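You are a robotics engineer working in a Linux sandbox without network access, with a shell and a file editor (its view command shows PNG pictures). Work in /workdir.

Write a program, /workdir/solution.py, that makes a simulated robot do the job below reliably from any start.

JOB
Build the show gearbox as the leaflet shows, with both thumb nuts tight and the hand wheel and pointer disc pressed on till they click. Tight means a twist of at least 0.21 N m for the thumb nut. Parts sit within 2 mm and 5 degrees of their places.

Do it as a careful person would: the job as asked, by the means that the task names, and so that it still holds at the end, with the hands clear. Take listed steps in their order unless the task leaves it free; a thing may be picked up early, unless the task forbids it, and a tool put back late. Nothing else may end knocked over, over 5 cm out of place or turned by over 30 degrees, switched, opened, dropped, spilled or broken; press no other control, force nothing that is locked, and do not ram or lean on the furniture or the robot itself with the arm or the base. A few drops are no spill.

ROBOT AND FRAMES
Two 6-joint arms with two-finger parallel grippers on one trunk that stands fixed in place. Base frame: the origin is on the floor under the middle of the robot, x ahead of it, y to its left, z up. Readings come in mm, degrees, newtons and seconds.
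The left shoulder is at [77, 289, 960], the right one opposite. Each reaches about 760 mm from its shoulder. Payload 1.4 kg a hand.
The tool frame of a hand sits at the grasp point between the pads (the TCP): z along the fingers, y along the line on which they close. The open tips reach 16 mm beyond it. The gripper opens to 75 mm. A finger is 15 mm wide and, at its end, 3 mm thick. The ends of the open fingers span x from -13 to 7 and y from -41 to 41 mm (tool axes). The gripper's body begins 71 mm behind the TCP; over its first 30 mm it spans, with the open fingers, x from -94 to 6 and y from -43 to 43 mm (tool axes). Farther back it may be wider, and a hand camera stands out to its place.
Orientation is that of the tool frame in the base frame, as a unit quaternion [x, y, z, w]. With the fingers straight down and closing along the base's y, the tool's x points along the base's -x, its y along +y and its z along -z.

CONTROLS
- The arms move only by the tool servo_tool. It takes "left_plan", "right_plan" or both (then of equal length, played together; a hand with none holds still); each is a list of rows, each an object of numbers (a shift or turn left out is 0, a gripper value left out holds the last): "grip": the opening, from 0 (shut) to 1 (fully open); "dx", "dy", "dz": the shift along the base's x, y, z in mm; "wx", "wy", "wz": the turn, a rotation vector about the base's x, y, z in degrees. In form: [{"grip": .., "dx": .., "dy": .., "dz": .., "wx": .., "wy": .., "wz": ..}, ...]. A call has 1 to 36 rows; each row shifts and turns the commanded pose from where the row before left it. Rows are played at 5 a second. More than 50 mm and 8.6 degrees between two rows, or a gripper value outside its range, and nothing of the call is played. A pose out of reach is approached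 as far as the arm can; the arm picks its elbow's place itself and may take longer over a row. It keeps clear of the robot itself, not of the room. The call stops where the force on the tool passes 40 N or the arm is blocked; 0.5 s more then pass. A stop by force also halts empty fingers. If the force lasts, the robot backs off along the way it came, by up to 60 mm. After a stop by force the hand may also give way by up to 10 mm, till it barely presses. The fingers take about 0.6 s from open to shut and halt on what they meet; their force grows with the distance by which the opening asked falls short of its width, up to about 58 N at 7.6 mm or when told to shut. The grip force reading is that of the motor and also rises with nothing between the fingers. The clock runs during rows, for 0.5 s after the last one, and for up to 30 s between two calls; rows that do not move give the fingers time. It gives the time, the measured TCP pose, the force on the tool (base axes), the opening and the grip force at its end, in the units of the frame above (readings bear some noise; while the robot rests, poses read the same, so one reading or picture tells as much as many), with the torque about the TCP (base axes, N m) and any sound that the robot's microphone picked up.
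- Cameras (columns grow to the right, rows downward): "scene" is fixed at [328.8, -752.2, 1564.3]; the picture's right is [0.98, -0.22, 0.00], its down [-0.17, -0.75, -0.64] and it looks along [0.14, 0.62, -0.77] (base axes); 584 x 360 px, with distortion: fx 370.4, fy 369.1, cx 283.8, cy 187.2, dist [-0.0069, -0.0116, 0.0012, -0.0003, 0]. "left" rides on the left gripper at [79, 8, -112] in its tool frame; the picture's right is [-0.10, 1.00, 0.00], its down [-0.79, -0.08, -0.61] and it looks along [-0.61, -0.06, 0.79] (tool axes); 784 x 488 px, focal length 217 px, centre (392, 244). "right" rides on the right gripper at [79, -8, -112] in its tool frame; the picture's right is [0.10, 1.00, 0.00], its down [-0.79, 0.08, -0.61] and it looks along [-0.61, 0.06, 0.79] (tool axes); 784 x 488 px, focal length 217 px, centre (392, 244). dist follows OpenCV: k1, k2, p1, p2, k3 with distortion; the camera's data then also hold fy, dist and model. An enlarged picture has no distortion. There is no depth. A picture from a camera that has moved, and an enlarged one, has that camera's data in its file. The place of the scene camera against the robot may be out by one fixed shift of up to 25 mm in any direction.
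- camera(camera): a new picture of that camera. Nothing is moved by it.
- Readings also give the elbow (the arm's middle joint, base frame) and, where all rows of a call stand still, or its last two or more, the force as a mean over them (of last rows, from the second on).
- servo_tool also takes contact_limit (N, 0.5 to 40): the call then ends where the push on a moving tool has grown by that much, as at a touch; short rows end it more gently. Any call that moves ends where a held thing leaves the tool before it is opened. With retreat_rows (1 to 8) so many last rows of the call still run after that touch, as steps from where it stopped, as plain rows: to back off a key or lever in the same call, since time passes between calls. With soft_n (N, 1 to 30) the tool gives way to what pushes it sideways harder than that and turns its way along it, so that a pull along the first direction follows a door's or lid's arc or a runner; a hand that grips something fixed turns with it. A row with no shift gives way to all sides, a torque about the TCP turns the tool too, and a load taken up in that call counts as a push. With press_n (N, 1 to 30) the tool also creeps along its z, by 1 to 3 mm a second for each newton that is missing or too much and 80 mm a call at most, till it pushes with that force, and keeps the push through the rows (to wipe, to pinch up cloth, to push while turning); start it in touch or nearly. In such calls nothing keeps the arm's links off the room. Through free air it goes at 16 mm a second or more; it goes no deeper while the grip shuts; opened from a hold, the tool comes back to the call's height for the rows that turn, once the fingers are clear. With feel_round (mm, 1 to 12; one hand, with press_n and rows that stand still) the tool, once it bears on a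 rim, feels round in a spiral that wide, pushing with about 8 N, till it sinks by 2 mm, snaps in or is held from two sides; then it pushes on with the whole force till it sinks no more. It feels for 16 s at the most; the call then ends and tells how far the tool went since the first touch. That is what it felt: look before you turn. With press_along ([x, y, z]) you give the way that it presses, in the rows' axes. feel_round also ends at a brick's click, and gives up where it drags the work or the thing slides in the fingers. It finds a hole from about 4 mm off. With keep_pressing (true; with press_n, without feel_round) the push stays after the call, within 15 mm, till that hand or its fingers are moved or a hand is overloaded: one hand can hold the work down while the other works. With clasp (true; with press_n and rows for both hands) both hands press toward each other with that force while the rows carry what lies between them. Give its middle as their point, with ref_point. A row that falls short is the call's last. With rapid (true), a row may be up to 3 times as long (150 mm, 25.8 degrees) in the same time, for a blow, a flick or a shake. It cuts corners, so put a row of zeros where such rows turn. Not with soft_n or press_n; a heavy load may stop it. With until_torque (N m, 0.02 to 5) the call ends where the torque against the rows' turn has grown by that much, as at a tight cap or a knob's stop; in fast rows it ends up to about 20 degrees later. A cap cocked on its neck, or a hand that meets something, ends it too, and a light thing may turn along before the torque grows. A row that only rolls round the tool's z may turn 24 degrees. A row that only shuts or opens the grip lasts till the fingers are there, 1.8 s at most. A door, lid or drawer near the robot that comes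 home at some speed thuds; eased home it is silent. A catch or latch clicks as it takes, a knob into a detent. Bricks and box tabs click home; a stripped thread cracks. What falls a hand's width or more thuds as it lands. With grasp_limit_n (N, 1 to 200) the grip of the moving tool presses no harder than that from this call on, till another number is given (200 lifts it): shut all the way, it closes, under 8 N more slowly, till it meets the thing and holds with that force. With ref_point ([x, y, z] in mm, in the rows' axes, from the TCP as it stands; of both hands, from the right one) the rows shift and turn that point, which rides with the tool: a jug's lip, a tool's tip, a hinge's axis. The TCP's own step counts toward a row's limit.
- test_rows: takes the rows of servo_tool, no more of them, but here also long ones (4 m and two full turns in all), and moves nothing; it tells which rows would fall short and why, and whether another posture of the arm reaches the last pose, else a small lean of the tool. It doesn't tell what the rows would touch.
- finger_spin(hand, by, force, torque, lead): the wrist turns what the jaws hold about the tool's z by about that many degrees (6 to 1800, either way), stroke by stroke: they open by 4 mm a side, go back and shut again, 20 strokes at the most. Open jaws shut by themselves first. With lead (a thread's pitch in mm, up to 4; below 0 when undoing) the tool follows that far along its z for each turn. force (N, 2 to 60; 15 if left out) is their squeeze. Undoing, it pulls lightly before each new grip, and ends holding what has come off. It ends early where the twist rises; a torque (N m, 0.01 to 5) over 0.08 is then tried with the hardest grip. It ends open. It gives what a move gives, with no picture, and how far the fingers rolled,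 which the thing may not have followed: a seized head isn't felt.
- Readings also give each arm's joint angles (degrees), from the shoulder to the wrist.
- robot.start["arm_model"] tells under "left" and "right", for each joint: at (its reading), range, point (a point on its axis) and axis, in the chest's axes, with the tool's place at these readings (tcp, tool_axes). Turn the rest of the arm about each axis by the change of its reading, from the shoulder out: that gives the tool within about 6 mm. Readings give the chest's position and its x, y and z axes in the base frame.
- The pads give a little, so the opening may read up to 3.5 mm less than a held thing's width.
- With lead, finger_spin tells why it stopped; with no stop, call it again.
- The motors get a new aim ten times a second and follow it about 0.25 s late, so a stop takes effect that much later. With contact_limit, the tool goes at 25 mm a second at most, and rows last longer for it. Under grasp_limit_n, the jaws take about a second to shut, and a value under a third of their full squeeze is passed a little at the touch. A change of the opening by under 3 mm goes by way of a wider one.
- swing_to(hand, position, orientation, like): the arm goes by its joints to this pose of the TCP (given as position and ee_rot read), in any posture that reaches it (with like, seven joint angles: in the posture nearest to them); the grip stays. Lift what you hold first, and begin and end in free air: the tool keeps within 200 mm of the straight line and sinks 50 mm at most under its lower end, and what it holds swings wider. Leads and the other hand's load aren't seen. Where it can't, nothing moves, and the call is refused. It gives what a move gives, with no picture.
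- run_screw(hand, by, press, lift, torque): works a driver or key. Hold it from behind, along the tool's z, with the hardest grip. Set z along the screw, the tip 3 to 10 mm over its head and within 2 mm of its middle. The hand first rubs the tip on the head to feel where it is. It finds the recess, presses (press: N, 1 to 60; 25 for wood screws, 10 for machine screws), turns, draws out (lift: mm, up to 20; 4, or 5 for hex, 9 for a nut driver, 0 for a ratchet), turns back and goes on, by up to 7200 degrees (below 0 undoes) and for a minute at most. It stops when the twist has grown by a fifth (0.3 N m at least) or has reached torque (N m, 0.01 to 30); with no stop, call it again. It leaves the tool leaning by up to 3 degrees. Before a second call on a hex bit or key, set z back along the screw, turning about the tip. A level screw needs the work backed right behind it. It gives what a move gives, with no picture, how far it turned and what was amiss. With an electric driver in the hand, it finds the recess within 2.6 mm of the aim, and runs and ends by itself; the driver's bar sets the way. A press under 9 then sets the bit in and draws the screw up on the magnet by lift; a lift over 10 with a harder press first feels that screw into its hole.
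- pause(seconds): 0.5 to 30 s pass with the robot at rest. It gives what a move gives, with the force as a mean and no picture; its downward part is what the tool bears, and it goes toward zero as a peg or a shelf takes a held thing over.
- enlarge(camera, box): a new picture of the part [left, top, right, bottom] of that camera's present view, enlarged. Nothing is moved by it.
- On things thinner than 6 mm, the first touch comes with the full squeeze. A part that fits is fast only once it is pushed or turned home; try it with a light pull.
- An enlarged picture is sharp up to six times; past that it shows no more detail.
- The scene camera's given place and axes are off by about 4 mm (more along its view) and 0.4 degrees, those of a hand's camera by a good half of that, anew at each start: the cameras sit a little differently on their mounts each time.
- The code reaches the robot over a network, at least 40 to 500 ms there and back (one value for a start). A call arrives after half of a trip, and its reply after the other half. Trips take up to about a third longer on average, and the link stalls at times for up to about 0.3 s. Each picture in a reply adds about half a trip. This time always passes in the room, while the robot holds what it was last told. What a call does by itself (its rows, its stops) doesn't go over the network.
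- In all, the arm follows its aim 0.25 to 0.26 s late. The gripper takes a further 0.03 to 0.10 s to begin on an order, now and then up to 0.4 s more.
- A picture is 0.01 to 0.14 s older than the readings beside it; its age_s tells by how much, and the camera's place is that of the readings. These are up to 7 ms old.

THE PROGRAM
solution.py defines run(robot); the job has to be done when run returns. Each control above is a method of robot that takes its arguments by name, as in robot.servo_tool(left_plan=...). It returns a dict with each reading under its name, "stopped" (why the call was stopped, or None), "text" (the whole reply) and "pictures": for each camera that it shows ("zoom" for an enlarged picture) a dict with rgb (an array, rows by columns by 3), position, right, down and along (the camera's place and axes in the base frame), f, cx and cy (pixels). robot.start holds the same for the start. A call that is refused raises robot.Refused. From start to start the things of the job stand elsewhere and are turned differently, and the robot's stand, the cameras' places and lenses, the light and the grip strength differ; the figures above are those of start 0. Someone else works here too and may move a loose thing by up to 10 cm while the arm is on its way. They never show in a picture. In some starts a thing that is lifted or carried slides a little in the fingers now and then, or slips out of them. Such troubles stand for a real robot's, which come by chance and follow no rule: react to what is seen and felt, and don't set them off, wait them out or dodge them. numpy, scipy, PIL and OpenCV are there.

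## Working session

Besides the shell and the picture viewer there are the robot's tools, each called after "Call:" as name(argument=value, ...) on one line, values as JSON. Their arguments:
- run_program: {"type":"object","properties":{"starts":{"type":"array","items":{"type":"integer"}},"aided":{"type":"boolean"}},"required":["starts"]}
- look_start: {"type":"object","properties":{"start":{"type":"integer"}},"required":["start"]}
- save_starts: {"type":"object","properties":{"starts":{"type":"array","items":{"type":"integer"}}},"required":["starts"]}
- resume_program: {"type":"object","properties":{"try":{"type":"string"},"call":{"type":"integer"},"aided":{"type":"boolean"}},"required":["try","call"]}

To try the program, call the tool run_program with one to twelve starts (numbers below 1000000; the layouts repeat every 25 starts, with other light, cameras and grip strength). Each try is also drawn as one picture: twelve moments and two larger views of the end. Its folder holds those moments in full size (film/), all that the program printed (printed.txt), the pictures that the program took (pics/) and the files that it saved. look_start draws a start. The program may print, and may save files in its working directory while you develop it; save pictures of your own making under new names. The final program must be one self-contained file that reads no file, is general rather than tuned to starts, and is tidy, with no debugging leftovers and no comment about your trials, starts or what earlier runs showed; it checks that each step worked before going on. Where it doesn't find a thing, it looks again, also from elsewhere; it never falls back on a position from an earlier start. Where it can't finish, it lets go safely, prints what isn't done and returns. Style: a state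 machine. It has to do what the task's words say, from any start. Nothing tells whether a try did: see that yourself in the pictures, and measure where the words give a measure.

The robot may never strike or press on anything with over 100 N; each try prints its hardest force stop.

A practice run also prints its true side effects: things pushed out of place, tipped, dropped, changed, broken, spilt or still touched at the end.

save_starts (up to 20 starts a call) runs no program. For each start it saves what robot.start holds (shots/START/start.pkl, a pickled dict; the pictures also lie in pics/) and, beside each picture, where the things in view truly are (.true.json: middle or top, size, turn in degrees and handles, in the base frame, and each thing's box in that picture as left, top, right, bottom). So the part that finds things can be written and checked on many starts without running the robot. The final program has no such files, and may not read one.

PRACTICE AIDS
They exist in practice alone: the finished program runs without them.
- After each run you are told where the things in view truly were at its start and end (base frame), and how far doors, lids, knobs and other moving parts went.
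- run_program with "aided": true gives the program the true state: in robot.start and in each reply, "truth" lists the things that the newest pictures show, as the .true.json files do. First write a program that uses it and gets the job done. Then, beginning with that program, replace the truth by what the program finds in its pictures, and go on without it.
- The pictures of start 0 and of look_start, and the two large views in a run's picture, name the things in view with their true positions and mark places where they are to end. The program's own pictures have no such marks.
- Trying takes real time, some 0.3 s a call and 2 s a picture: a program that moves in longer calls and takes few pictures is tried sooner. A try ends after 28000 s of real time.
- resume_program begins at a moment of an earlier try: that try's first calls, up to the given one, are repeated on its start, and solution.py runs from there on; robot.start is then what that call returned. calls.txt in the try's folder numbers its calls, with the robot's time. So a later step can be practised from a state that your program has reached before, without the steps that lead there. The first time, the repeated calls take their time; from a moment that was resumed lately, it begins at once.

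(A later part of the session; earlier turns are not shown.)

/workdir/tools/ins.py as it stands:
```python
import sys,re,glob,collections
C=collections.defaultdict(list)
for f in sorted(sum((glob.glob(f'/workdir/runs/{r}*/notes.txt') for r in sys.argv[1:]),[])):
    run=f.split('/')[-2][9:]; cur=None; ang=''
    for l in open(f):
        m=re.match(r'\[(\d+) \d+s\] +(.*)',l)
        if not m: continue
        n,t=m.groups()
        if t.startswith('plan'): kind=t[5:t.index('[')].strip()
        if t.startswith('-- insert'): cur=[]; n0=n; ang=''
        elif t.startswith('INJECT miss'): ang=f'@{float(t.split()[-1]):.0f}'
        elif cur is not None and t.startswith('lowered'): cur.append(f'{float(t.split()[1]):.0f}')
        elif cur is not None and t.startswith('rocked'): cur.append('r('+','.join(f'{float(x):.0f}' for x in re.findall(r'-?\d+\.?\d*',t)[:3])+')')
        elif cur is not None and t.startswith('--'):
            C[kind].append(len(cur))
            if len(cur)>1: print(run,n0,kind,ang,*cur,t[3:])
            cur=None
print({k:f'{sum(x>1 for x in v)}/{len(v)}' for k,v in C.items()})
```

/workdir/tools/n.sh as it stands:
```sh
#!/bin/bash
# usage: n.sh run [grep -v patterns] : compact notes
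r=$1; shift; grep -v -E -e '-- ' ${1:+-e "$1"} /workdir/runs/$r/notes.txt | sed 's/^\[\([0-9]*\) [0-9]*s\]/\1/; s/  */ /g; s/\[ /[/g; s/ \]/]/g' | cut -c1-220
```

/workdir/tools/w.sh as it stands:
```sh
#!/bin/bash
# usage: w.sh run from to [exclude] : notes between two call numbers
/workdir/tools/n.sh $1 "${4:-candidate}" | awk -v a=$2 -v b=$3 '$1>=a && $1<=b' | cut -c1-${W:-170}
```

Call:
run_program(starts=[171,126,127,128,129,132,133,135,136,139])

```text
start 171: the program ran to its end; ended at 1521 s after 977 calls; force stops 0; side effects: none; picture: runs/026_start171/film.png
truly, at the start (base frame, mm): steel shaft middle [513.0, -3.0, 774.0], turned -88.0 degrees; steel shaft middle [515.0, -43.0, 774.0], turned -88.0 degrees; steel shaft middle [517.0, -83.0, 774.0], turned -88.0 degrees; steel shaft middle [518.0, -123.0, 774.0], turned -88.0 degrees; input pinion middle [581.0, -175.0, 772.0], turned -59.0 degrees; double gear middle [252.0, -636.0, 752.0], turned 55.0 degrees; double gear middle [265.0, -22.0, 752.0], turned -86.0 degrees; output gear middle [418.0, -602.0, 759.0], turned 159.0 degrees; short spacer middle [462.0, 109.0, 746.0], turned 1.0 degrees; short spacer middle [375.0, 91.0, 746.0], turned 0.0 degrees; long spacer middle [459.0, -15.0, 752.0], turned -13.0 degrees; bridge plate middle [245.0, -285.0, 755.0], turned -89.0 degrees; pillar middle [215.0, -458.0, 759.0], turned 85.0 degrees; flanged bush middle [567.0, -466.0, 747.0], turned 49.0 degrees; pillar middle [381.0, -424.0, 759.0], turned -29.0 degrees; flanged bush middle [568.0, -354.0, 747.0], turned -170.0 degrees
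truly, at the end (base frame, mm): input pinion middle [405.0, -180.0, 788.0], turned -52.0 degrees; double gear middle [405.0, -220.0, 768.0], turned -161.0 degrees; double gear middle [405.0, -260.0, 781.0], turned -121.0 degrees; output gear middle [406.0, -300.0, 800.0], turned -159.0 degrees; bridge plate middle [405.0, -240.0, 797.0], turned -90.0 degrees; pillar middle [405.0, -348.0, 775.0], turned 100.0 degrees; flanged bush middle [405.0, -180.0, 801.0], turned 78.0 degrees; pillar middle [405.0, -132.0, 775.0], turned 22.0 degrees; flanged bush middle [406.0, -300.0, 801.0], turned -171.0 degrees; thumb nut middle [405.0, -348.0, 807.0], turned 61.0 degrees; thumb nut middle [405.0, -132.0, 807.0], turned -18.0 degrees; hand wheel middle [405.0, -180.0, 830.0], turned 165.0 degrees; pointer disc middle [406.0, -300.0, 819.0], turned 57.0 degrees; t-handle hex key middle [450.0, 363.0, 801.0], turned 0.0 degrees; bumper middle [430.0, 510.0, 747.0], turned -90.0 degrees; bridge rest middle [237.0, -282.0, 746.0], turned -90.0 degrees
bridge plate: it isn't in the fingers
thumb nut: not where it was
The gearbox is built.
steps done 22 real 4476 cpu 165 MB 305

start 126: the program ran to its end; ended at 1756 s after 948 calls; force stops 0; side effects: none; picture: runs/026_start126/film.png
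truly, at the start (base frame, mm): steel shaft middle [422.0, 103.0, 774.0], turned -108.0 degrees; steel shaft middle [410.0, 65.0, 774.0], turned -108.0 degrees; steel shaft middle [398.0, 27.0, 774.0], turned -108.0 degrees; steel shaft middle [385.0, -11.0, 774.0], turned -108.0 degrees; input pinion middle [273.0, 223.0, 772.0], turned 102.0 degrees; double gear middle [326.0, -588.0, 752.0], turned -56.0 degrees; double gear middle [437.0, 211.0, 752.0], turned -113.0 degrees; output gear middle [520.0, -562.0, 759.0], turned 93.0 degrees; short spacer middle [306.0, 26.0, 746.0], turned 174.0 degrees; short spacer middle [282.0, -35.0, 746.0], turned -89.0 degrees; long spacer middle [249.0, -232.0, 752.0], turned 40.0 degrees; bridge plate middle [315.0, -190.0, 755.0], turned -90.0 degrees; pillar middle [370.0, -79.0, 759.0], turned 27.0 degrees; flanged bush middle [273.0, -351.0, 747.0], turned -135.0 degrees; pillar middle [361.0, -402.0, 759.0], turned -22.0 degrees; flanged bush middle [539.0, -126.0, 747.0], turned 59.0 degrees
truly, at the end (base frame, mm): steel shaft middle [455.0, -170.0, 774.0], turned -134.0 degrees; steel shaft middle [455.0, -210.0, 774.0], turned -134.0 degrees; input pinion middle [455.0, -130.0, 788.0], turned 54.0 degrees; double gear middle [455.0, -170.0, 768.0], turned 75.0 degrees; double gear middle [455.0, -210.0, 781.0], turned -141.0 degrees; output gear middle [456.0, -250.0, 800.0], turned 126.0 degrees; short spacer middle [455.0, -170.0, 787.0], turned 147.0 degrees; long spacer middle [455.0, -250.0, 768.0], turned -8.0 degrees; bridge plate middle [455.0, -190.0, 797.0], turned -90.0 degrees; pillar middle [455.0, -297.0, 775.0], turned -73.0 degrees; flanged bush middle [455.0, -130.0, 801.0], turned -48.0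 degrees; pillar middle [455.0, -82.0, 775.0], turned 26.0 degrees; flanged bush middle [455.0, -250.0, 801.0], turned 88.0 degrees; thumb nut middle [455.0, -298.0, 807.0], turned 91.0 degrees; thumb nut middle [455.0, -82.0, 807.0], turned 160.0 degrees; hand wheel middle [455.0, -130.0, 830.0], turned -120.0 degrees
thumb nut: not where it was
The gearbox is built.
steps done 22 real 5245 cpu 136 MB 309

start 127: the program ran to its end; ended at 1547 s after 890 calls; force stops 0; side effects: none; picture: runs/026_start127/film.png
truly, at the start (base frame, mm): steel shaft middle [551.0, 242.0, 774.0], turned -94.0 degrees; steel shaft middle [548.0, 202.0, 774.0], turned -94.0 degrees; steel shaft middle [545.0, 162.0, 774.0], turned -94.0 degrees; steel shaft middle [542.0, 122.0, 774.0], turned -94.0 degrees; input pinion middle [479.0, 272.0, 772.0], turned -53.0 degrees; double gear middle [414.0, -501.0, 752.0], turned 120.0 degrees; double gear middle [382.0, 197.0, 752.0], turned 14.0 degrees; output gear middle [402.0, -280.0, 759.0], turned -143.0 degrees; short spacer middle [624.0, 266.0, 746.0], turned -75.0 degrees; short spacer middle [593.0, -106.0, 746.0], turned -24.0 degrees; long spacer middle [540.0, -114.0, 752.0], turned -80.0 degrees; bridge plate middle [315.0, -90.0, 755.0], turned -90.0 degrees; pillar middle [259.0, -86.0, 759.0], turned -123.0 degrees; flanged bush middle [460.0, -364.0, 747.0], turned -67.0 degrees; pillar middle [531.0, -437.0, 759.0], turned -145.0 degrees; flanged bush middle [380.0, -160.0, 747.0], turned 12.0 degrees
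truly, at the end (base frame, mm): steel shaft middle [455.0, -110.0, 774.0], turned -132.0 degrees; steel shaft middle [455.0, -70.0, 774.0], turned -121.0 degrees; input pinion middle [455.0, -30.0, 788.0], turned -81.0 degrees; double gear middle [455.0, -70.0, 768.0], turned -112.0 degrees; double gear middle [455.0, -110.0, 781.0], turned -26.0 degrees; output gear middle [456.0, -149.0, 800.0], turned -106.0 degrees; short spacer middle [455.0, -70.0, 787.0], turned -94.0 degrees; long spacer middle [455.0, -149.0, 768.0], turned -82.0 degrees; bridge plate middle [455.0, -89.0, 797.0], turned -90.0 degrees; pillar middle [455.0, 18.0, 775.0], turned -92.0 degrees; flanged bush middle [455.0, -30.0, 801.0], turned -24.0 degrees; pillar middle [455.0, -198.0, 775.0], turned -46.0 degrees; flanged bush middle [455.0, -149.0, 801.0], turned 13.0 degrees; thumb nut middle [455.0, 18.0, 807.0], turned 164.0 degrees; thumb nut middle [455.0, -198.0, 807.0], turned 84.0 degrees; hand wheel middle [455.0, -30.0, 830.0], turned 118.0 degrees
The gearbox is built.
steps done 22 real 4827 cpu 168 MB 308

start 128: the program ran to its end; ended at 1653 s after 929 calls; force stops 0; side effects: none; picture: runs/026_start128/film.png
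truly, at the start (base frame, mm): steel shaft middle [553.0, 260.0, 774.0], turned -90.0 degrees; steel shaft middle [553.0, 220.0, 774.0], turned -90.0 degrees; steel shaft middle [553.0, 180.0, 774.0], turned -90.0 degrees; steel shaft middle [554.0, 140.0, 774.0], turned -90.0 degrees; input pinion middle [595.0, 328.0, 772.0], turned -9.0 degrees; double gear middle [410.0, -409.0, 752.0], turned 97.0 degrees; double gear middle [413.0, 297.0, 752.0], turned 115.0 degrees; output gear middle [314.0, -418.0, 759.0], turned -147.0 degrees; short spacer middle [371.0, 227.0, 746.0], turned -60.0 degrees; short spacer middle [490.0, 208.0, 746.0], turned 67.0 degrees; long spacer middle [314.0, 123.0, 752.0], turned 5.0 degrees; bridge plate middle [308.0, -61.0, 755.0], turned -83.0 degrees; pillar middle [304.0, -301.0, 759.0], turned -125.0 degrees; flanged bush middle [603.0, -219.0, 747.0], turned -179.0 degrees; pillar middle [569.0, 18.0, 759.0], turned 42.0 degrees; flanged bush middle [393.0, -275.0, 747.0], turned 83.0 degrees
truly, at the end (base frame, mm): steel shaft middle [454.0, -60.0, 774.0], turned -125.0 degrees; steel shaft middle [454.0, -20.0, 774.0], turned -122.0 degrees; input pinion middle [455.0, 20.0, 788.0], turned -42.0 degrees; double gear middle [455.0, -20.0, 768.0], turned -149.0 degrees; double gear middle [454.0, -60.0, 781.0], turned 77.0 degrees; output gear middle [454.0, -99.0, 800.0], turned -75.0 degrees; short spacer middle [455.0, -20.0, 787.0], turned 48.0 degrees; long spacer middle [454.0, -99.0, 768.0], turned -25.0 degrees; bridge plate middle [454.0, -40.0, 797.0], turned -91.0 degrees; pillar middle [453.0, -148.0, 775.0], turned -66.0 degrees; flanged bush middle [454.0, -99.0, 801.0], turned -165.0 degrees; pillar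 middle [455.0, 68.0, 775.0], turned 40.0 degrees; flanged bush middle [455.0, 20.0, 801.0], turned 110.0 degrees; thumb nut middle [455.0, 68.0, 807.0], turned -124.0 degrees; thumb nut middle [453.0, -148.0, 807.0], turned -121.0 degrees; hand wheel middle [455.0, 20.0, 830.0], turned 118.0 degrees
bush: it doesn't go in
The gearbox is built.
steps done 22 real 5237 cpu 164 MB 304

start 129: the program ran to its end; ended at 1464 s after 950 calls; force stops 0; side effects: none; picture: runs/026_start129/film.png
truly, at the start (base frame, mm): steel shaft middle [657.0, 108.0, 774.0], turned -119.0 degrees; steel shaft middle [638.0, 73.0, 774.0], turned -119.0 degrees; steel shaft middle [619.0, 38.0, 774.0], turned -119.0 degrees; steel shaft middle [599.0, 3.0, 774.0], turned -119.0 degrees; input pinion middle [503.0, 264.0, 772.0], turned -81.0 degrees; double gear middle [324.0, -531.0, 752.0], turned 138.0 degrees; double gear middle [464.0, 165.0, 752.0], turned -4.0 degrees; output gear middle [530.0, -358.0, 759.0], turned -104.0 degrees; short spacer middle [317.0, 154.0, 746.0], turned 67.0 degrees; short spacer middle [490.0, 100.0, 746.0], turned 94.0 degrees; long spacer middle [653.0, -143.0, 752.0], turned -96.0 degrees; bridge plate middle [292.0, -88.0, 755.0], turned -95.0 degrees; pillar middle [294.0, -377.0, 759.0], turned -46.0 degrees; flanged bush middle [311.0, -325.0, 747.0], turned -149.0 degrees; pillar middle [322.0, -249.0, 759.0], turned 159.0 degrees; flanged bush middle [377.0, -139.0, 747.0], turned -12.0 degrees
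truly, at the end (base frame, mm): steel shaft middle [455.0, -120.0, 774.0], turned -150.0 degrees; steel shaft middle [454.0, -160.0, 774.0], turned -149.0 degrees; steel shaft middle [454.0, -200.0, 774.0], turned -133.0 degrees; input pinion middle [454.0, -80.0, 788.0], turned -128.0 degrees; double gear middle [455.0, -120.0, 768.0], turned -104.0 degrees; double gear middle [455.0, -160.0, 781.0], turned -30.0 degrees; output gear middle [454.0, -200.0, 800.0], turned -87.0 degrees; short spacer middle [455.0, -120.0, 787.0], turned 80.0 degrees; long spacer middle [455.0, -200.0, 768.0], turned -96.0 degrees; bridge plate middle [455.0, -140.0, 797.0], turned -90.0 degrees; pillar middle [454.0, -248.0, 775.0], turned 88.0 degrees; flanged bush middle [455.0, -200.0, 801.0], turned -87.0 degrees; pillar middle [455.0, -32.0, 775.0], turned -179.0 degrees; flanged bush middle [454.0, -80.0, 801.0], turned 3.0 degrees; thumb nut middle [454.0, -248.0, 807.0], turned 57.0 degrees; thumb nut middle [455.0, -32.0, 807.0], turned 16.0 degrees
blue double gear: not where it was
The gearbox is built.
steps done 22 real 4462 cpu 160 MB 301

start 132: the program ran to its end; ended at 1424 s after 916 calls; force stops 0; side effects: none; picture: runs/026_start132/film.png
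truly, at the start (base frame, mm): steel shaft middle [535.0, 289.0, 774.0], turned -96.0 degrees; steel shaft middle [531.0, 249.0, 774.0], turned -96.0 degrees; steel shaft middle [527.0, 209.0, 774.0], turned -96.0 degrees; steel shaft middle [523.0, 169.0, 774.0], turned -96.0 degrees; input pinion middle [346.0, 195.0, 772.0], turned 78.0 degrees; double gear middle [352.0, -198.0, 752.0], turned -172.0 degrees; double gear middle [376.0, 281.0, 752.0], turned 86.0 degrees; output gear middle [305.0, -314.0, 759.0], turned 95.0 degrees; short spacer middle [427.0, 113.0, 746.0], turned -84.0 degrees; short spacer middle [420.0, 358.0, 746.0], turned 63.0 degrees; long spacer middle [414.0, 174.0, 752.0], turned -22.0 degrees; bridge plate middle [363.0, -13.0, 755.0], turned -87.0 degrees; pillar middle [412.0, -315.0, 759.0], turned 166.0 degrees; flanged bush middle [256.0, -155.0, 747.0], turned 144.0 degrees; pillar middle [571.0, -258.0, 759.0], turned -65.0 degrees; flanged bush middle [319.0, -428.0, 747.0], turned 86.0 degrees
truly, at the end (base frame, mm): steel shaft middle [455.0, -60.0, 774.0], turned -134.0 degrees; input pinion middle [455.0, 20.0, 788.0], turned 64.0 degrees; double gear middle [454.0, -20.0, 768.0], turned -104.0 degrees; double gear middle [455.0, -60.0, 781.0], turned 54.0 degrees; output gear middle [455.0, -100.0, 800.0], turned 126.0 degrees; short spacer middle [454.0, -60.0, 762.0], turned -86.0 degrees; short spacer middle [454.0, -20.0, 787.0], turned 0.0 degrees; long spacer middle [455.0, -100.0, 768.0], turned -19.0 degrees; bridge plate middle [455.0, -40.0, 797.0], turned -90.0 degrees; pillar middle [455.0, 69.0, 775.0], turned -144.0 degrees; flanged bush middle [455.0, -99.0, 801.0], turned 142.0 degrees; pillar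 middle [454.0, -148.0, 775.0], turned 10.0 degrees; flanged bush middle [455.0, 20.0, 801.0], turned 160.0 degrees; thumb nut middle [455.0, 68.0, 807.0], turned 129.0 degrees; thumb nut middle [454.0, -148.0, 807.0], turned -127.0 degrees; hand wheel middle [455.0, 20.0, 830.0], turned 14.0 degrees
long spacer: not where it was
thumb nut: the hand doesn't get there
The gearbox is built.
steps done 22 real 4434 cpu 135 MB 303

start 133: the program ran to its end; ended at 1454 s after 908 calls; force stops 0; side effects: none; picture: runs/026_start133/film.png
truly, at the start (base frame, mm): steel shaft middle [530.0, 280.0, 774.0], turned -90.0 degrees; steel shaft middle [530.0, 240.0, 774.0], turned -90.0 degrees; steel shaft middle [530.0, 200.0, 774.0], turned -90.0 degrees; steel shaft middle [530.0, 160.0, 774.0], turned -90.0 degrees; input pinion middle [337.0, 301.0, 772.0], turned -2.0 degrees; double gear middle [396.0, -378.0, 752.0], turned -122.0 degrees; double gear middle [597.0, 117.0, 752.0], turned 3.0 degrees; output gear middle [302.0, -354.0, 759.0], turned -106.0 degrees; short spacer middle [569.0, 58.0, 746.0], turned 62.0 degrees; short spacer middle [381.0, 330.0, 746.0], turned 56.0 degrees; long spacer middle [570.0, -6.0, 752.0], turned 71.0 degrees; bridge plate middle [349.0, 49.0, 755.0], turned -102.0 degrees; pillar middle [617.0, -142.0, 759.0], turned -109.0 degrees; flanged bush middle [425.0, -289.0, 747.0], turned -116.0 degrees; pillar middle [565.0, -197.0, 759.0], turned 162.0 degrees; flanged bush middle [590.0, -87.0, 747.0], turned -44.0 degrees
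truly, at the end (base frame, mm): steel shaft middle [455.0, -60.0, 774.0], turned -121.0 degrees; steel shaft middle [455.0, -20.0, 774.0], turned -105.0 degrees; input pinion middle [455.0, 20.0, 788.0], turned -44.0 degrees; double gear middle [455.0, -20.0, 768.0], turned -44.0 degrees; double gear middle [455.0, -60.0, 781.0], turned -28.0 degrees; output gear middle [455.0, -100.0, 800.0], turned -35.0 degrees; short spacer middle [455.0, -20.0, 787.0], turned 25.0 degrees; long spacer middle [455.0, -100.0, 768.0], turned 73.0 degrees; bridge plate middle [455.0, -40.0, 797.0], turned -90.0 degrees; pillar middle [455.0, -148.0, 775.0], turned -52.0 degrees; flanged bush middle [455.0, 20.0, 801.0], turned -74.0 degrees; pillar middle [455.0, 68.0, 775.0], turned -152.0 degrees; flanged bush middle [455.0, -100.0, 801.0], turned -60.0 degrees; thumb nut middle [455.0, -148.0, 807.0], turned 176.0 degrees; thumb nut middle [455.0, 68.0, 807.0], turned 119.0 degrees; hand wheel middle [455.0, 20.0, 830.0], turned 118.0 degrees
blue double gear: not where it was
The gearbox is built.
steps done 22 real 4640 cpu 211 MB 304

start 135: the program ran to its end; ended at 1320 s after 881 calls; force stops 0; side effects: none; picture: runs/026_start135/film.png
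truly, at the start (base frame, mm): steel shaft middle [574.0, 248.0, 774.0], turned -100.0 degrees; steel shaft middle [567.0, 208.0, 774.0], turned -100.0 degrees; steel shaft middle [560.0, 169.0, 774.0], turned -100.0 degrees; steel shaft middle [552.0, 130.0, 774.0], turned -100.0 degrees; input pinion middle [336.0, 141.0, 772.0], turned -113.0 degrees; double gear middle [457.0, -456.0, 752.0], turned -180.0 degrees; double gear middle [302.0, 276.0, 752.0], turned 115.0 degrees; output gear middle [556.0, -249.0, 759.0], turned 0.0 degrees; short spacer middle [524.0, 317.0, 746.0], turned 170.0 degrees; short spacer middle [579.0, -12.0, 746.0], turned -93.0 degrees; long spacer middle [374.0, 3.0, 752.0], turned -163.0 degrees; bridge plate middle [334.0, -151.0, 755.0], turned -100.0 degrees; pillar middle [304.0, -308.0, 759.0], turned 147.0 degrees; flanged bush middle [587.0, -79.0, 747.0], turned 117.0 degrees; pillar middle [370.0, -376.0, 759.0], turned 141.0 degrees; flanged bush middle [283.0, -378.0, 747.0], turned 162.0 degrees
truly, at the end (base frame, mm): steel shaft middle [455.0, -110.0, 774.0], turned -136.0 degrees; steel shaft middle [455.0, -70.0, 774.0], turned -137.0 degrees; input pinion middle [455.0, -30.0, 788.0], turned -130.0 degrees; double gear middle [455.0, -70.0, 768.0], turned -69.0 degrees; double gear middle [455.0, -110.0, 781.0], turned 106.0 degrees; output gear middle [456.0, -150.0, 800.0], turned 13.0 degrees; short spacer middle [455.0, -70.0, 787.0], turned 111.0 degrees; long spacer middle [455.0, -150.0, 768.0], turned 174.0 degrees; bridge plate middle [455.0, -90.0, 797.0], turned -90.0 degrees; pillar middle [455.0, 18.0, 775.0], turned 161.0 degrees; flanged bush middle [455.0, -30.0, 801.0], turned 147.0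 degrees; pillar middle [454.0, -198.0, 775.0], turned -128.0 degrees; flanged bush middle [455.0, -150.0, 801.0], turned -121.0 degrees; thumb nut middle [455.0, 18.0, 807.0], turned 99.0 degrees; thumb nut middle [454.0, -198.0, 807.0], turned -7.0 degrees; hand wheel middle [455.0, -30.0, 830.0], turned -136.0 degrees
The gearbox is built.
steps done 22 real 4604 cpu 158 MB 303

start 136: the program ran to its end; ended at 1401 s after 887 calls; force stops 0; side effects: none; picture: runs/026_start136/film.png
truly, at the start (base frame, mm): steel shaft middle [530.0, 230.0, 774.0], turned -90.0 degrees; steel shaft middle [530.0, 190.0, 774.0], turned -90.0 degrees; steel shaft middle [530.0, 150.0, 774.0], turned -90.0 degrees; steel shaft middle [530.0, 110.0, 774.0], turned -90.0 degrees; input pinion middle [554.0, 39.0, 772.0], turned 50.0 degrees; double gear middle [362.0, -406.0, 752.0], turned -125.0 degrees; double gear middle [381.0, 251.0, 752.0], turned 104.0 degrees; output gear middle [391.0, -310.0, 759.0], turned 27.0 degrees; short spacer middle [626.0, 264.0, 746.0], turned -137.0 degrees; short spacer middle [300.0, 170.0, 746.0], turned 177.0 degrees; long spacer middle [599.0, 142.0, 752.0], turned -137.0 degrees; bridge plate middle [302.0, -50.0, 755.0], turned -91.0 degrees; pillar middle [584.0, -129.0, 759.0], turned 93.0 degrees; flanged bush middle [371.0, -33.0, 747.0], turned -122.0 degrees; pillar middle [557.0, -329.0, 759.0], turned -118.0 degrees; flanged bush middle [555.0, -59.0, 747.0], turned 21.0 degrees
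truly, at the end (base frame, mm): steel shaft middle [454.0, -110.0, 774.0], turned -135.0 degrees; steel shaft middle [455.0, -70.0, 774.0], turned -124.0 degrees; input pinion middle [455.0, -30.0, 788.0], turned 32.0 degrees; double gear middle [455.0, -71.0, 768.0], turned -35.0 degrees; double gear middle [455.0, -110.0, 781.0], turned 69.0 degrees; output gear middle [455.0, -150.0, 800.0], turned 50.0 degrees; short spacer middle [455.0, -71.0, 787.0], turned 163.0 degrees; long spacer middle [454.0, -150.0, 768.0], turned -150.0 degrees; bridge plate middle [455.0, -90.0, 797.0], turned -90.0 degrees; pillar middle [454.0, -198.0, 775.0], turned 161.0 degrees; flanged bush middle [455.0, -30.0, 801.0], turned -135.0 degrees; pillar middle [455.0, 18.0, 775.0], turned -87.0 degrees; flanged bush middle [455.0, -150.0, 801.0], turned 65.0 degrees; thumb nut middle [455.0, 18.0, 807.0], turned 110.0 degrees; thumb nut middle [454.0, -198.0, 807.0], turned 97.0 degrees; hand wheel middle [455.0, -30.0, 830.0], turned 164.0 degrees
The gearbox is built.
steps done 22 real 4308 cpu 156 MB 305

start 139: the program ran to its end; ended at 1530 s after 952 calls; force stops 0; side effects: none; picture: runs/026_start139/film.png
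truly, at the start (base frame, mm): steel shaft middle [540.0, 207.0, 774.0], turned -93.0 degrees; steel shaft middle [538.0, 167.0, 774.0], turned -93.0 degrees; steel shaft middle [535.0, 127.0, 774.0], turned -93.0 degrees; steel shaft middle [533.0, 87.0, 774.0], turned -93.0 degrees; input pinion middle [436.0, 46.0, 772.0], turned 10.0 degrees; double gear middle [535.0, -336.0, 752.0], turned -18.0 degrees; double gear middle [396.0, 152.0, 752.0], turned -165.0 degrees; output gear middle [468.0, -508.0, 759.0], turned -51.0 degrees; short spacer middle [471.0, 157.0, 746.0], turned 2.0 degrees; short spacer middle [445.0, 226.0, 746.0], turned 91.0 degrees; long spacer middle [346.0, 91.0, 752.0], turned -112.0 degrees; bridge plate middle [328.0, -109.0, 755.0], turned -84.0 degrees; pillar middle [375.0, -275.0, 759.0], turned -67.0 degrees; flanged bush middle [622.0, -49.0, 747.0], turned 152.0 degrees; pillar middle [608.0, -159.0, 759.0], turned -109.0 degrees; flanged bush middle [564.0, -496.0, 747.0], turned 47.0 degrees
truly, at the end (base frame, mm): steel shaft middle [454.0, -160.0, 774.0], turned -136.0 degrees; steel shaft middle [454.0, -119.0, 774.0], turned -119.0 degrees; input pinion middle [454.0, -80.0, 788.0], turned 2.0 degrees; double gear middle [454.0, -119.0, 768.0], turned 67.0 degrees; double gear middle [455.0, -159.0, 781.0], turned 173.0 degrees; output gear middle [455.0, -200.0, 800.0], turned -21.0 degrees; short spacer middle [454.0, -120.0, 787.0], turned -41.0 degrees; long spacer middle [455.0, -200.0, 768.0], turned -146.0 degrees; bridge plate middle [455.0, -140.0, 797.0], turned -90.0 degrees; pillar middle [454.0, -32.0, 775.0], turned -36.0 degrees; flanged bush middle [455.0, -200.0, 801.0], turned 125.0 degrees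; pillar middle [454.0, -247.0, 775.0], turned -41.0 degrees; flanged bush middle [454.0, -80.0, 801.0], turned 92.0 degrees; thumb nut middle [455.0, -248.0, 807.0], turned 23.0 degrees; thumb nut middle [454.0, -32.0, 807.0], turned -119.0 degrees; hand wheel middle [454.0, -80.0, 830.0], turned 30.0 degrees
shaft: it doesn't go in
output gear: not where it was
The gearbox is built.
steps done 22 real 4903 cpu 218 MB 302
```

```bash
cd /workdir; python3 tools/ins.py 026; grep -h SETBACK runs/026_start{171,128,132,139}/notes.txt; n=$(grep "plan bridge" runs/026_start171/notes.txt | head -1 | sed 's/^\[\([0-9]*\) .*/\1/'); tools/w.sh 026_start171 $n $((n+130)) 'candidate' | cut -c1-200 | head -60
```

```text
126 72 shaft  11 11 -1 release
126 492 bush  4 -1 release
127 151 shaft  9 -0 release
127 314 yellow double gear  35 0 release
127 502 bush  5 -1 release
128 263 blue double gear  46 -1 release
128 386 pillar  56 -0 release
128 478 bush  25 5 4 5 4 5 4 4 4 carry
129 103 shaft  8 -1 release
129 592 bush  4 -1 release
132 524 bush  4 -1 release
133 207 long spacer  46 -1 release
133 562 bush  5 4 -1 release
135 443 bridge plate  19 -0 release
135 480 bush  4 4 -1 release
135 517 bush  4 -1 release
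139 122 shaft  9 10 carry
139 580 bush  5 5 -1 release
171 101 shaft  11 11 -1 release
171 274 blue double gear  47 -1 release
171 546 bush  4 -0 release
171 574 bush  25 -1 release
{'shaft': '5/41', 'short spacer': '0/20', 'long spacer': '1/10', 'input pinion': '0/10', 'blue double gear': '2/10', 'yellow double gear': '1/10', 'output gear': '0/10', 'pillar': '1/20', 'bridge plate': '1/10', 'bush': '11/21', 'thumb nut': '0/20', 'hand wheel': '0/10', 'pointer disc': '0/10'}
[452 1245s] SETBACK bridge plate it isn't in the fingers
[735 2920s] SETBACK thumb nut not where it was
[530 2138s] SETBACK bush it doesn't go in
[194 648s] SETBACK long spacer not where it was
[573 1745s] SETBACK thumb nut the hand doesn't get there
[138 627s] SETBACK shaft it doesn't go in
[368 1244s] SETBACK output gear not where it was
437 register right [-0.13 -0.23 0.11] [0.02 -0. -0.08] 0.88
437 register left [-0.87 1.57 -0.96] [-0.15 0.14 -0.14] 0.64
437 verify [0.07 0.04 -0.07 -0.02 0.03 -0.4] 0.97
437 === step 13
437 plan bridge plate [241.18 -282.33 755.18] left [-88.35 48.] [-89.83 47.92] 9.74 
441 hover [-0.71 0.41 -0.19 -0.04 0.02 -0.09] 0.9
442 home [2.41 1.37 23.63] [-0.06 0.1 -0.5] [0.46 -0.13 0.33] 48.0
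443 home [2.21 0.23 8.95] [0.05 0.16 -0.35] [-0.1 2.5 0.6] 48.0
444 home [1.66 -0.43 4.75] [0.16 0.26 -0.31] [-0.5 0.2 0.7] 48.0
445 home [0.12 -1.38 2.58] [0.38 0.36 0.28] [-0.3 0. 0.8] 48.0
446 home [-0.52 -0.94 -0.07] [0.21 -0.05 0.07] [-1.7 4.6 0.7] 48.0
447 grasp 35.2 52.5 [-1.29 2.83 1.22] [0.56 1.22 -0.23 -0.24 0.03 -0.02]
449 ! servo_tool STOP stopped in row 8 (left hand): the held thing left the tool; the commanded pose is now the measured one
449 carried 0.0 [1.3 -2.1 0.2] [-75.06 -10.27 39.74]
452 SETBACK bridge plate it isn't in the fingers
503 stock shaft holder 0.90; base 0.81; thumb nut 0.94; hand wheel 0.90; thumb nut 0.89; pointer disc 0.88; bush 0.89; bush 0.83; bridge rest 0.25;
503 found shaft holder [511. -59. 750.] 1.24; thumb nut [301. -257. 747.] 1.27; hand wheel [663. -533. 760.] 1.23; thumb nut [550. -234. 747.] 1.23; pointer disc [449. -4
503 === step 13
503 plan bridge plate [224.28 -270.4 755.33] left [-95.89 48.] [-89.83 47.9] 9.78 
505 hover [-0.17 0.58 -0.4 0.02 0. -0.06] 0.88
506 home [2.29 0.51 23.26] [-0.05 0.09 -0.55] [-0.01 -0.64 0.28] 47.6
507 home [2.36 -0.07 9.24] [0.17 0.13 -0.48] [0.3 0.2 1.3] 47.6
508 home [0.53 0.45 2.93] [-0.24 0.04 0.12] [1.3 -2.2 -0.8] 47.6
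509 home [0.09 -0.84 1.53] [0.21 -0.03 -0.08] [1.5 -1.1 0.9] 47.6
510 home [0.13 0.14 -0.85] [-0.02 0.01 0.13] [0.9 -1.9 1.1] 47.6
511 grasp 35.2 52.7 [-0.12 0.58 0.37] [-0.22 -0.2 -0.19 0.01 -0. -0.08]
513 carried 35.2 [-0.53 0.71 -0.4] [-71.77 -1.1 19.79]
516 register left [0.25 0.73 -0.86] [-0.01 0.1 0.18] 0.83
516 register right [0.01 -0.64 0.97] [-0.01 -0.08 -0.13] 0.72
516 in hand [0.04 -1.44 0.12 0.07 -0.05 -0.01] 0.84 slid [0.04 -1.44 0.12 0.07 -0.05 -0.01] 0.84
517 home [-0.39 -1.44 13.18] [0.26 0.1 -0.18] [0.59 -0.38 -0.26] 35.2
518 home [-0.27 0.05 4.43] [0.11 -0.06 -0.17] [-5. 4. -0.5] 35.2
519 home [0.87 -0.22 1.67] [0.1 0.22 -0.04] [0. 1.4 -1.6] 35.2
520 home [-0.14 0.54 -2.16] [-0.29 -0.11 -0.01] [-3.2 2.2 -0.6] 35.2
521 down [0.8 -0.83 18.44] [1. -1.4 -0.4] [-0.74 0.71 -3.3]
522 down [-0.21 -0.78 13.09] [0.8 -0.6 0.] [-1.52 0.49 -3.43]
523 down [0.81 -0.43 7.22] [0.5 -1.4 -0.4] [-1.52 1.09 -4.62]
524 down [0.76 -0.03 2.21] [-2.2 2.5 -0.4] [-1.18 1.75 -4.94]
525 down [0.73 -1.48 1.37] [1.7 -0.6 -0.4] [-1.39 3.3 -9.19]
526 down [-1.16 -2.8 0.43] [2.5 -2. 4.5] [-1.8 4.17 -13.45]
526 lowered 0.43 19.0
532 register left [-0.98 -0.02 1.08] [-0.03 -0.05 -0.25] 0.93
532 register right [0.95 -0.48 -0.2] [-0.03 -0.03 0.08] 0.64
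532 verify [0.16 -0.29 0.04 -0.02 -0.16 0.32] 0.93
532 === step 14
532 plan bush [563.63 -462.27 746.66] right [-17.86 20.] [12.57 20.12] 2.76 
536 hover [0.13 0.08 0.06 -0.05 -0.1 -0.06] 0.9
537 home [-0.63 -1.4 17.43] [-0.16 0.23 -0.09] [-0.53 0.17 0.42] 40.0
538 home [0.59 0.75 7.67] [-0.01 0.31 -0.19] [4.7 -2.3 -0.9] 40.0
539 home [0.34 0.7 2.86] [-0.11 -0.07 -0.07] [-2.4 0.1 -0.2] 40.0
540 home [0.27 0.58 1.06] [-0.02 -0.15 0.07] [-1.4 0. 1.7] 40.0
541 grasp 26.4 53.0 [-0.78 0.13 0.12] [-0.04 0.83 0.35 -0.26 -0.1 -0.21]
543 carried 26.4 [-1.31 -0.45 0.14] [-0.36 -2.11 36.17]
546 register right [0.55 -0.45 -0.59] [0.04 -0.02 0.1] 0.63
546 register left [0.08 0.29 -0.02] [0.12 0.1 0.15] 0.7
546 in hand [-0.14 -0.02 0.46 -0.24 -0.19 0.34] 0.88 slid [-0.14 -0.02 0.46 -0.24 -0.19 0.34] 0.88
546 home [-1.06 -1.71 8.22] [0.11 0.1 -0.08] [-1.31 -0.45 0.14] 26.4
547 home [0.06 -0.51 5.75] [0.07 0.24 0.04] [2.7 0.5 0.8] 26.4
548 home [0.28 0.41 -0.32] [-0.1 0.14 -0.08] [0.4 -0.1 -0.1] 26.4
549 down [-0.37 0.24 22.99] [1.7 0.8 0.7] [0.1 0.44 0.17]
```

```bash
cd /workdir && tools/w.sh 026_start128 466 560 'candidate| home' | cut -c1-150
```

```text
466 register right [-0.21 0.21 -0.14] [0.01 -0. 0.07] 0.98
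466 register left [-0.49 2.07 -0.76] [0.01 0.09 0.02] 0.66
466 verify [0.16 -0.18 -0.04 0.04 -0.11 0.02] 0.94
466 === step 14
466 plan bush [386.04 -280.13 746.62] right [3.48 20.] [32.53 19.96] 2.69 
469 hover [-0.63 -0.04 -0.09 -0.05 -0.02 0.24] 0.94
473 grasp 26.2 59.7 [-1.23 -0.15 1.07] [0.33 0.19 -0.34 0.01 0.11 0.12]
475 carried 26.2 [-0.52 -0.83 0.44] [0.47 -2.66 34.4]
478 register right [-0.68 1.19 0.14] [-0.11 -0.01 0.03] 0.83
478 register left [0.14 0.97 -0.72] [0.14 0.09 -0.01] 0.67
478 in hand [0.17 -0. 0.51 -0.03 -0.08 -0.13] 0.92 slid [0.17 -0. 0.51 -0.03 -0.08 -0.13] 0.92
482 down [0.94 1.53 26.76] [0.2 1.1 0.2] [-0.69 -1.16 -3.08]
483 down [0.64 1.3 24.75] [-2.3 -1.2 1.] [-1.88 -0.85 -6.65]
484 down [1.66 1.22 24.85] [0.4 -0.1 4.8] [-2.6 -2.17 -12.33]
484 lowered 24.85 25.5
490 down [-0.4 0.6 21.59] [-1.9 -2.4 0.] [0.69 -0.52 -0.31]
491 down [-0.09 0.02 7.44] [-4. -3. 0.] [0.79 -0.24 -0.13]
492 down [-0.09 0.18 4.92] [-0.6 -0.6 2.2] [-0.23 1.01 -2.64]
493 down [0.41 -0.02 4.74] [-1.4 -0.4 3.4] [-0.12 0.6 -7.49]
493 lowered 4.74 25.5
494 wiggled [2.39 1.5 4.54] [-1.2 -1.5 2.3] [-2.42 -0.7 -7.59]
495 down [1.65 2.7 4.03] [-0.8 -2. 4.1] [-2.64 -3.46 -12.2]
495 lowered 4.03 25.5
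501 down [0.95 1.23 4.88] [-2.7 -1.5 0.7] [0.1 -0.83 -4.56]
502 down [1.82 0.42 4.69] [-0.6 0.3 4.] [-0.72 -0.61 -9.44]
502 lowered 4.69 25.5
503 wiggled [3.27 0.66 4.2] [-3. -2.4 1.9] [-2.32 -0.71 -9.34]
504 down [3.84 0.41 4.45] [-3.3 -1.2 2.9] [-3.36 -2.08 -14.59]
504 lowered 4.45 25.5
515 down [-0.45 1.16 5.] [-1.1 -1.7 1.9] [-0.2 -0.3 -3.42]
516 down [-0.56 1.72 4.79] [-0.5 0.5 3.8] [-0.22 -0.83 -8.26]
516 lowered 4.79 25.5
517 wiggled [1.41 3.13 4.44] [-2.4 -1.7 1.4] [-2.22 -1.83 -8.36]
518 down [1.65 2.61 4.13] [-3.1 -2.6 3.] [-3.38 -3.43 -13.06]
518 lowered 4.13 25.5
525 down [-0.07 -0.5 4.69] [-1.1 -0.7 2.5] [-1.1 0.46 -2.67]
526 down [0.25 -0.68 4.48] [0.1 0.4 3.5] [-1.38 0.08 -7.54]
526 lowered 4.48 25.5
527 wiggled [1.49 0.35 3.9] [-6.4 -4.8 2.9] [-2.88 -0.42 -7.04]
528 down [0.96 0.79 3.85] [-0.3 -0.3 5.1] [-2.86 -2.78 -12.]
528 lowered 3.85 25.5
530 SETBACK bush it doesn't go in
532 carried 26.1 [1.05 0.99 0.67] [0.45 0.38 38.22]
535 register right [0.22 0.04 0.19] [-0. -0.01 0.02] 0.81
535 register left [-0.02 0.7 -0.87] [0.14 0.1 -0.02] 0.7
535 in hand [-0.03 0.02 -0. 0.02 0.2 -0.16] 0.92 slid [-0.03 0.02 -0. 0.02 0.2 -0.16] 0.92
539 down [-0.15 -1.25 20.96] [0.4 -0.8 0.2] [0.35 1.42 2.5]
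540 down [0.97 0.22 8.4] [-0.1 0.8 0.] [-0.64 0.81 1.]
541 down [0.25 0.29 3.32] [0.1 -0.3 0.1] [-0.46 0.58 1.09]
542 down [0.38 -0.28 -0.57] [0. -0.5 0.5] [-0.66 1.1 -0.02]
543 down [0.48 -0.23 -0.96] [-1.4 -2.5 1.6] [-0.63 1.13 -4.64]
544 down [0.15 0.25 -1.08] [-1.1 -1.6 5.5] [-0.72 1.15 -9.55]
544 lowered -1.08 25.5
550 register right [-0.52 -0.23 0.04] [0.02 0.01 -0.02] 0.81
550 register left [0.61 0.32 -0.98] [0.17 0.09 0.] 0.69
550 verify [0.3 0.22 0.05 -0.02 0.12 0.2] 0.86
550 === step 15
550 plan bush [597.74 -226.52 746.59] right [7.78 20.] [22.27 20.07] 2.92 
553 hover [-0.57 -0.58 -0.12 -0.04 -0.06 -0.46] 0.92
```

```bash
cd /workdir && tools/w.sh 026_start132 560 573 'candidate' | cut -c1-150; tools/w.sh 026_start132 620 645 'candidate' | cut -c1-200; echo; tools/w.sh 026_start139 110 160 'candidate' | cut -c1-150
```

```text
565 register right [0.17 -0.09 0.27] [0.1 -0.03 0.] 0.96
565 register left [-0.52 -0.45 0.42] [-0.12 -0.14 0.14] 0.66
565 verify [0.29 -0.11 0.04 0.16 0.14 -0.84] 0.9
565 === step 16
565 plan thumb nut [610. 298.77 747.17] left [-0.13 20.] [-32.87 19.77] 3.57 
568 hover [-0.09 0.03 0.04 -0.07 -0.03 0.03] 0.55
569 home [-0.44 2.1 21.11] [-0.13 0.12 -0.08] [2.23 0.45 0.64] 40.5
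570 home [1.59 0.48 13.75] [0.09 0.57 -0.18] [-3.2 0. 1.6] 40.5
571 home [6.06 -0.08 12.44] [-0.08 1.62 0.09] [-5.3 0. 2.7] 40.5
573 SETBACK thumb nut the hand doesn't get there
573 === step 16
573 plan thumb nut [609.9 298.81 747.21] left [-0.13 28.] [-32.9 27.74] 3.64 
620 stroke 3 0.08 [-3.4 1.5 0.2] [0.46 2.16 0.4 0.26 0.63 0.06]
623 home [0.15 0.6 2.82] [-0.43 -1.59 0.45] [-6.4 3.3 0.1] 40.1
624 home [-0.31 1.61 -2.09] [-0.43 -0.62 -0.07] [2.7 -1.2 0.5] 40.1
626 stroke 4 0.02 [3.7 -2.1 1.] [-0.05 1.25 0.06 0.41 0.58 -0.26]
629 home [0.3 1.29 2.43] [-0.11 -1.02 0.4] [-1.7 1.5 0.4] 40.7
630 home [-0.92 1.6 -2.05] [-0.19 -0.54 -0.29] [3.9 -2.4 0.] 40.7
632 stroke 5 0.07 [-6. 2.9 0.1] [-0.35 0.35 0.91 0.5 0.63 -0.51]
635 home [-0.01 1.41 3.07] [-0.17 -1.03 -0.08] [-2.9 0.9 -0.6] 39.7
636 home [0.26 1.58 -1.51] [-0.16 -0.67 -0.15] [2.5 -0.4 0.5] 39.7
638 stroke 6 0.02 [-1.5 -0.4 0.3] [0.45 2.04 0.27 0.98 0.47 -0.34]
641 home [-0.4 -0.29 2.79] [-0.12 -1.03 0.51] [-2.4 1.2 -1.1] 40.3
642 home [0.88 -0.05 -0.27] [0.08 -0.36 0.1] [3.6 -1.7 0.] 40.3
644 stroke 7 0.02 [-3.4 0.7 0.8] [-0.25 0.64 -0.78 0.26 0.44 -0.16]

110 register left [-0.35 -0.47 -0.3] [-0.01 0.04 -0.02] 0.75
110 register right [0.31 -2.02 0.13] [-0.03 -0.11 -0.23] 0.8
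110 verify [0.14 0.19 -0.2 0.01 -0.05 0.24] 0.94
110 === step 2
110 plan shaft [550.89 208.12 774.] left [-10.6 34.] [-52.16 34.06] 4.84 
112 hover [-0.19 1.06 -0.13 -0.01 -0.21 0.06] 0.97
113 home [-0.64 -0.33 31.06] [-0.2 -0.13 -0.17] [-1.14 -0.05 0.68] 19.8
114 home [0.71 -0.31 10.14] [-0.1 0.09 -0.14] [0.4 -0.3 0.] 19.8
115 home [0.66 -0.14 4.85] [-0.1 0.08 -0.04] [-3.9 0. 0.4] 19.8
116 home [-0.37 0.17 0.46] [-0.13 0.09 -0.09] [0.6 -0.5 0.4] 19.8
117 grasp 6.8 57.8 [-1.81 0.41 0.68] [-0.73 -0.12 -0.25 -0.22 -0.11 -0.23]
119 carried 6.8 [0.93 -1.17 0.51] [0.52 0.52 20.97]
122 register left [0.56 0. 0.35] [0.02 -0.11 0.06] 0.74
122 register right [-0.42 -1.84 -0.16] [-0.04 -0.01 -0.26] 0.8
122 in hand [-0.54 0.38 0.77 0.27 0.06 0.23] 0.94 slid [-0.54 0.38 0.77 0.27 0.06 0.23] 0.94
122 home [-0.59 0.89 6.89] [-0.51 -0.05 -0.01] [0.93 -1.17 0.51] 6.8
123 home [-1.76 0.31 -3.74] [-0.1 -0.17 0.26] [-5.6 5.2 0.] 6.8
124 home [-0.47 0.61 -1.16] [-0.2 0.01 0.13] [-3.6 3.4 0.4] 6.8
125 down [0.11 -1.19 10.32] [-6.7 7.1 0.7] [0.22 1.21 -2.22]
126 down [0.73 -0.48 8.77] [-6.8 7.2 0.7] [-0.15 1.83 -6.43]
127 down [-0.04 -1.34 8.61] [-1.2 1.6 5.1] [0.12 2.73 -11.94]
127 lowered 8.61 11.0
129 home [0.28 -1.25 10.53] [0.17 -0.02 0.06] [2.3 -2.8 -1.] 6.8
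130 home [0.1 -1.99 9.22] [0.42 0.02 0.18] [-1.3 2.2 -0.5] 6.8
131 home [-1.84 0.64 0.93] [-0.12 -0.36 0.06] [-2.1 2.4 -0.2] 6.8
132 home [-1.35 0.95 0.3] [-0.18 -0.26 0.04] [-4.1 4.9 -0.1] 6.8
133 home [1.02 -0.27 -1.57] [-0.01 0.22 -0.] [-6. 6.4 0.1] 6.8
134 home [0.07 0.15 -0.75] [-0.13 0.08 -0.04] [0.5 -0.9 0.2] 6.8
135 down [1.17 -1.69 10.91] [0. -0.7 0.5] [-1.52 0.89 -5.01]
136 down [4.22 -4.32 10.33] [1.8 -2. 3.3] [-3.74 4.49 -9.91]
136 lowered 10.33 11.0
138 SETBACK shaft it doesn't go in
140 carried 6.8 [-0.58 -0.01 0.55] [1.3 -2.98 28.3]
143 register left [-0.72 -0.78 -0.16] [-0.06 0.01 -0.1] 0.75
143 register right [0.11 -1.13 0.11] [-0.01 -0.01 -0.17] 0.82
143 in hand [-0.12 0.11 0.08 -0. 0.05 -0.01] 0.94 slid [-0.12 0.11 0.08 -0. 0.05 -0.01] 0.94
143 home [1.91 -2.08 14.05] [0.55 0.28 0.08] [-0.58 -0.01 0.55] 6.8
144 home [-0.39 1.46 0.23] [-0.2 -0.11 0.09] [-2.1 2.1 -1.] 6.8
145 home [1.82 0.2 1.32] [0.03 -0.04 -0.3] [-6.5 7.8 0.5] 6.8
146 home [-0.67 1.63 -2.65] [-0.05 0.05 -0.17] [1.2 -1.6 -0.4] 6.8
147 home [0.09 -0.17 2.76] [-0.13 -0.11 0.12] [-2.4 2.4 -1.1] 6.8
148 home [-0.08 -1.32 -0.04] [0.07 0.18 0.23] [4.5 -6.3 -0.1] 6.8
149 home [-1.67 1.53 -1.17] [-0.41 -0.35 -0.16] [-0.2 1. 0.1] 6.8
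150 home [-0.21 -1.54 -0.56] [0.12 -0.01 0.03] [-0.1 0.3 -0.2] 6.8
151 home [0.3 -0.42 -1.25] [0.12 -0.01 0.03] [0.1 -0.9 -0.4] 6.8
152 down [0.01 0.2 8.99] [-3.9 3.4 -0.2] [-0.12 -0.67 -1.21]
153 down [0. 0.06 4.98] [-1.6 2.7 0.4] [0.8 -0.09 -2.3]
154 down [0.66 0.27 1.08] [-0.2 0.5 1.5] [0.48 -0.18 -3.4]
155 down [0.16 -0.01 -0.19] [-0.4 0.6 2.5] [0.41 0.06 -7.39]
156 down [0.37 0.1 -0.83] [-2.9 3. 3.8] [0.03 0.14 -11.8]
156 lowered -0.83 11.0
```

```bash
cd /workdir && tools/w.sh 026_start132 573 596 'candidate' | cut -c1-150; ls runs/026_start132 | grep -E "05[67]" ; ls runs/026_start132/pics | wc -l;  ls runs/026_start132/film
```

```text
573 SETBACK thumb nut the hand doesn't get there
573 === step 16
573 plan thumb nut [609.9 298.81 747.21] left [-0.13 28.] [-32.9 27.74] 3.64 
576 hover [0.33 0.1 0.13 -0.06 -0.02 0.69] 0.63
577 home [-0.01 -2.45 18.38] [0.04 0.03 0.96] [3.74 -0.13 -0.04] 40.5
578 home [1.96 -0.75 14.29] [0.18 0.51 0.4] [1.7 -0.1 1.1] 40.5
579 home [-0.16 -0.03 3.95] [-0.06 -0.07 0.02] [0.1 0.9 1.4] 40.5
580 home [0.56 0.3 1.47] [-0.12 0.18 -0.04] [2.2 -0.4 1.3] 40.5
581 grasp 26.2 55.6 [-0.37 -0.32 0.56] [-0.2 -0.34 -0.12 -0.13 -0.11 0.28]
583 carried 26.2 [-1.5 0.74 0.35] [-0.4 0.35 15.54]
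586 register left [-0.45 1.74 -0.38] [-0.14 -0.06 0.27] 0.57
586 register right [-0.06 -1.47 0.41] [-0.03 -0.01 -0.17] 0.74
586 in hand [-0.15 -0.04 0.73 -0.42 -0.11 0.23] 0.79 slid [-0.15 -0.04 0.73 -0.42 -0.11 0.23] 0.79
586 home [-0.11 -1.41 7.46] [0.72 -0.29 -0.] [-1.5 0.74 0.35] 26.2
587 home [0.4 -0.59 5.22] [-0.1 0.08 -0.07] [-1. 0.4 0.6] 26.2
588 home [0.69 -0.28 1.03] [-0.12 0.26 0.12] [-3.2 2. 0.3] 26.2
589 down [0.39 -0.6 4.31] [-0.4 -0.5 -0.9] [-0.96 -0.95 0.43]
590 down [-0.04 -1.25 -0.41] [0.8 0.9 3.8] [-0.25 1.13 -0.4]
591 down [-0.11 -1.15 -0.49] [0.5 0. 4.5] [-1.08 0.4 -5.61]
592 down [-0. -1.04 -0.88] [-1.3 0.5 9.7] [-1.14 0.97 -10.24]
592 lowered -0.88 5.7
in0565.pkl
sk0565_verify.jpg
sk0568_hover.jpg
sk0568_hover.pkl
sk0576_hover.jpg
sk0576_hover.pkl
414
00_0s.png
01_39s.png
02_82s.png
03_173s.png
04_241s.png
05_348s.png
06_478s.png
07_662s.png
08_862s.png
09_1061s.png
10_1243s.png
11_1424s.png
```

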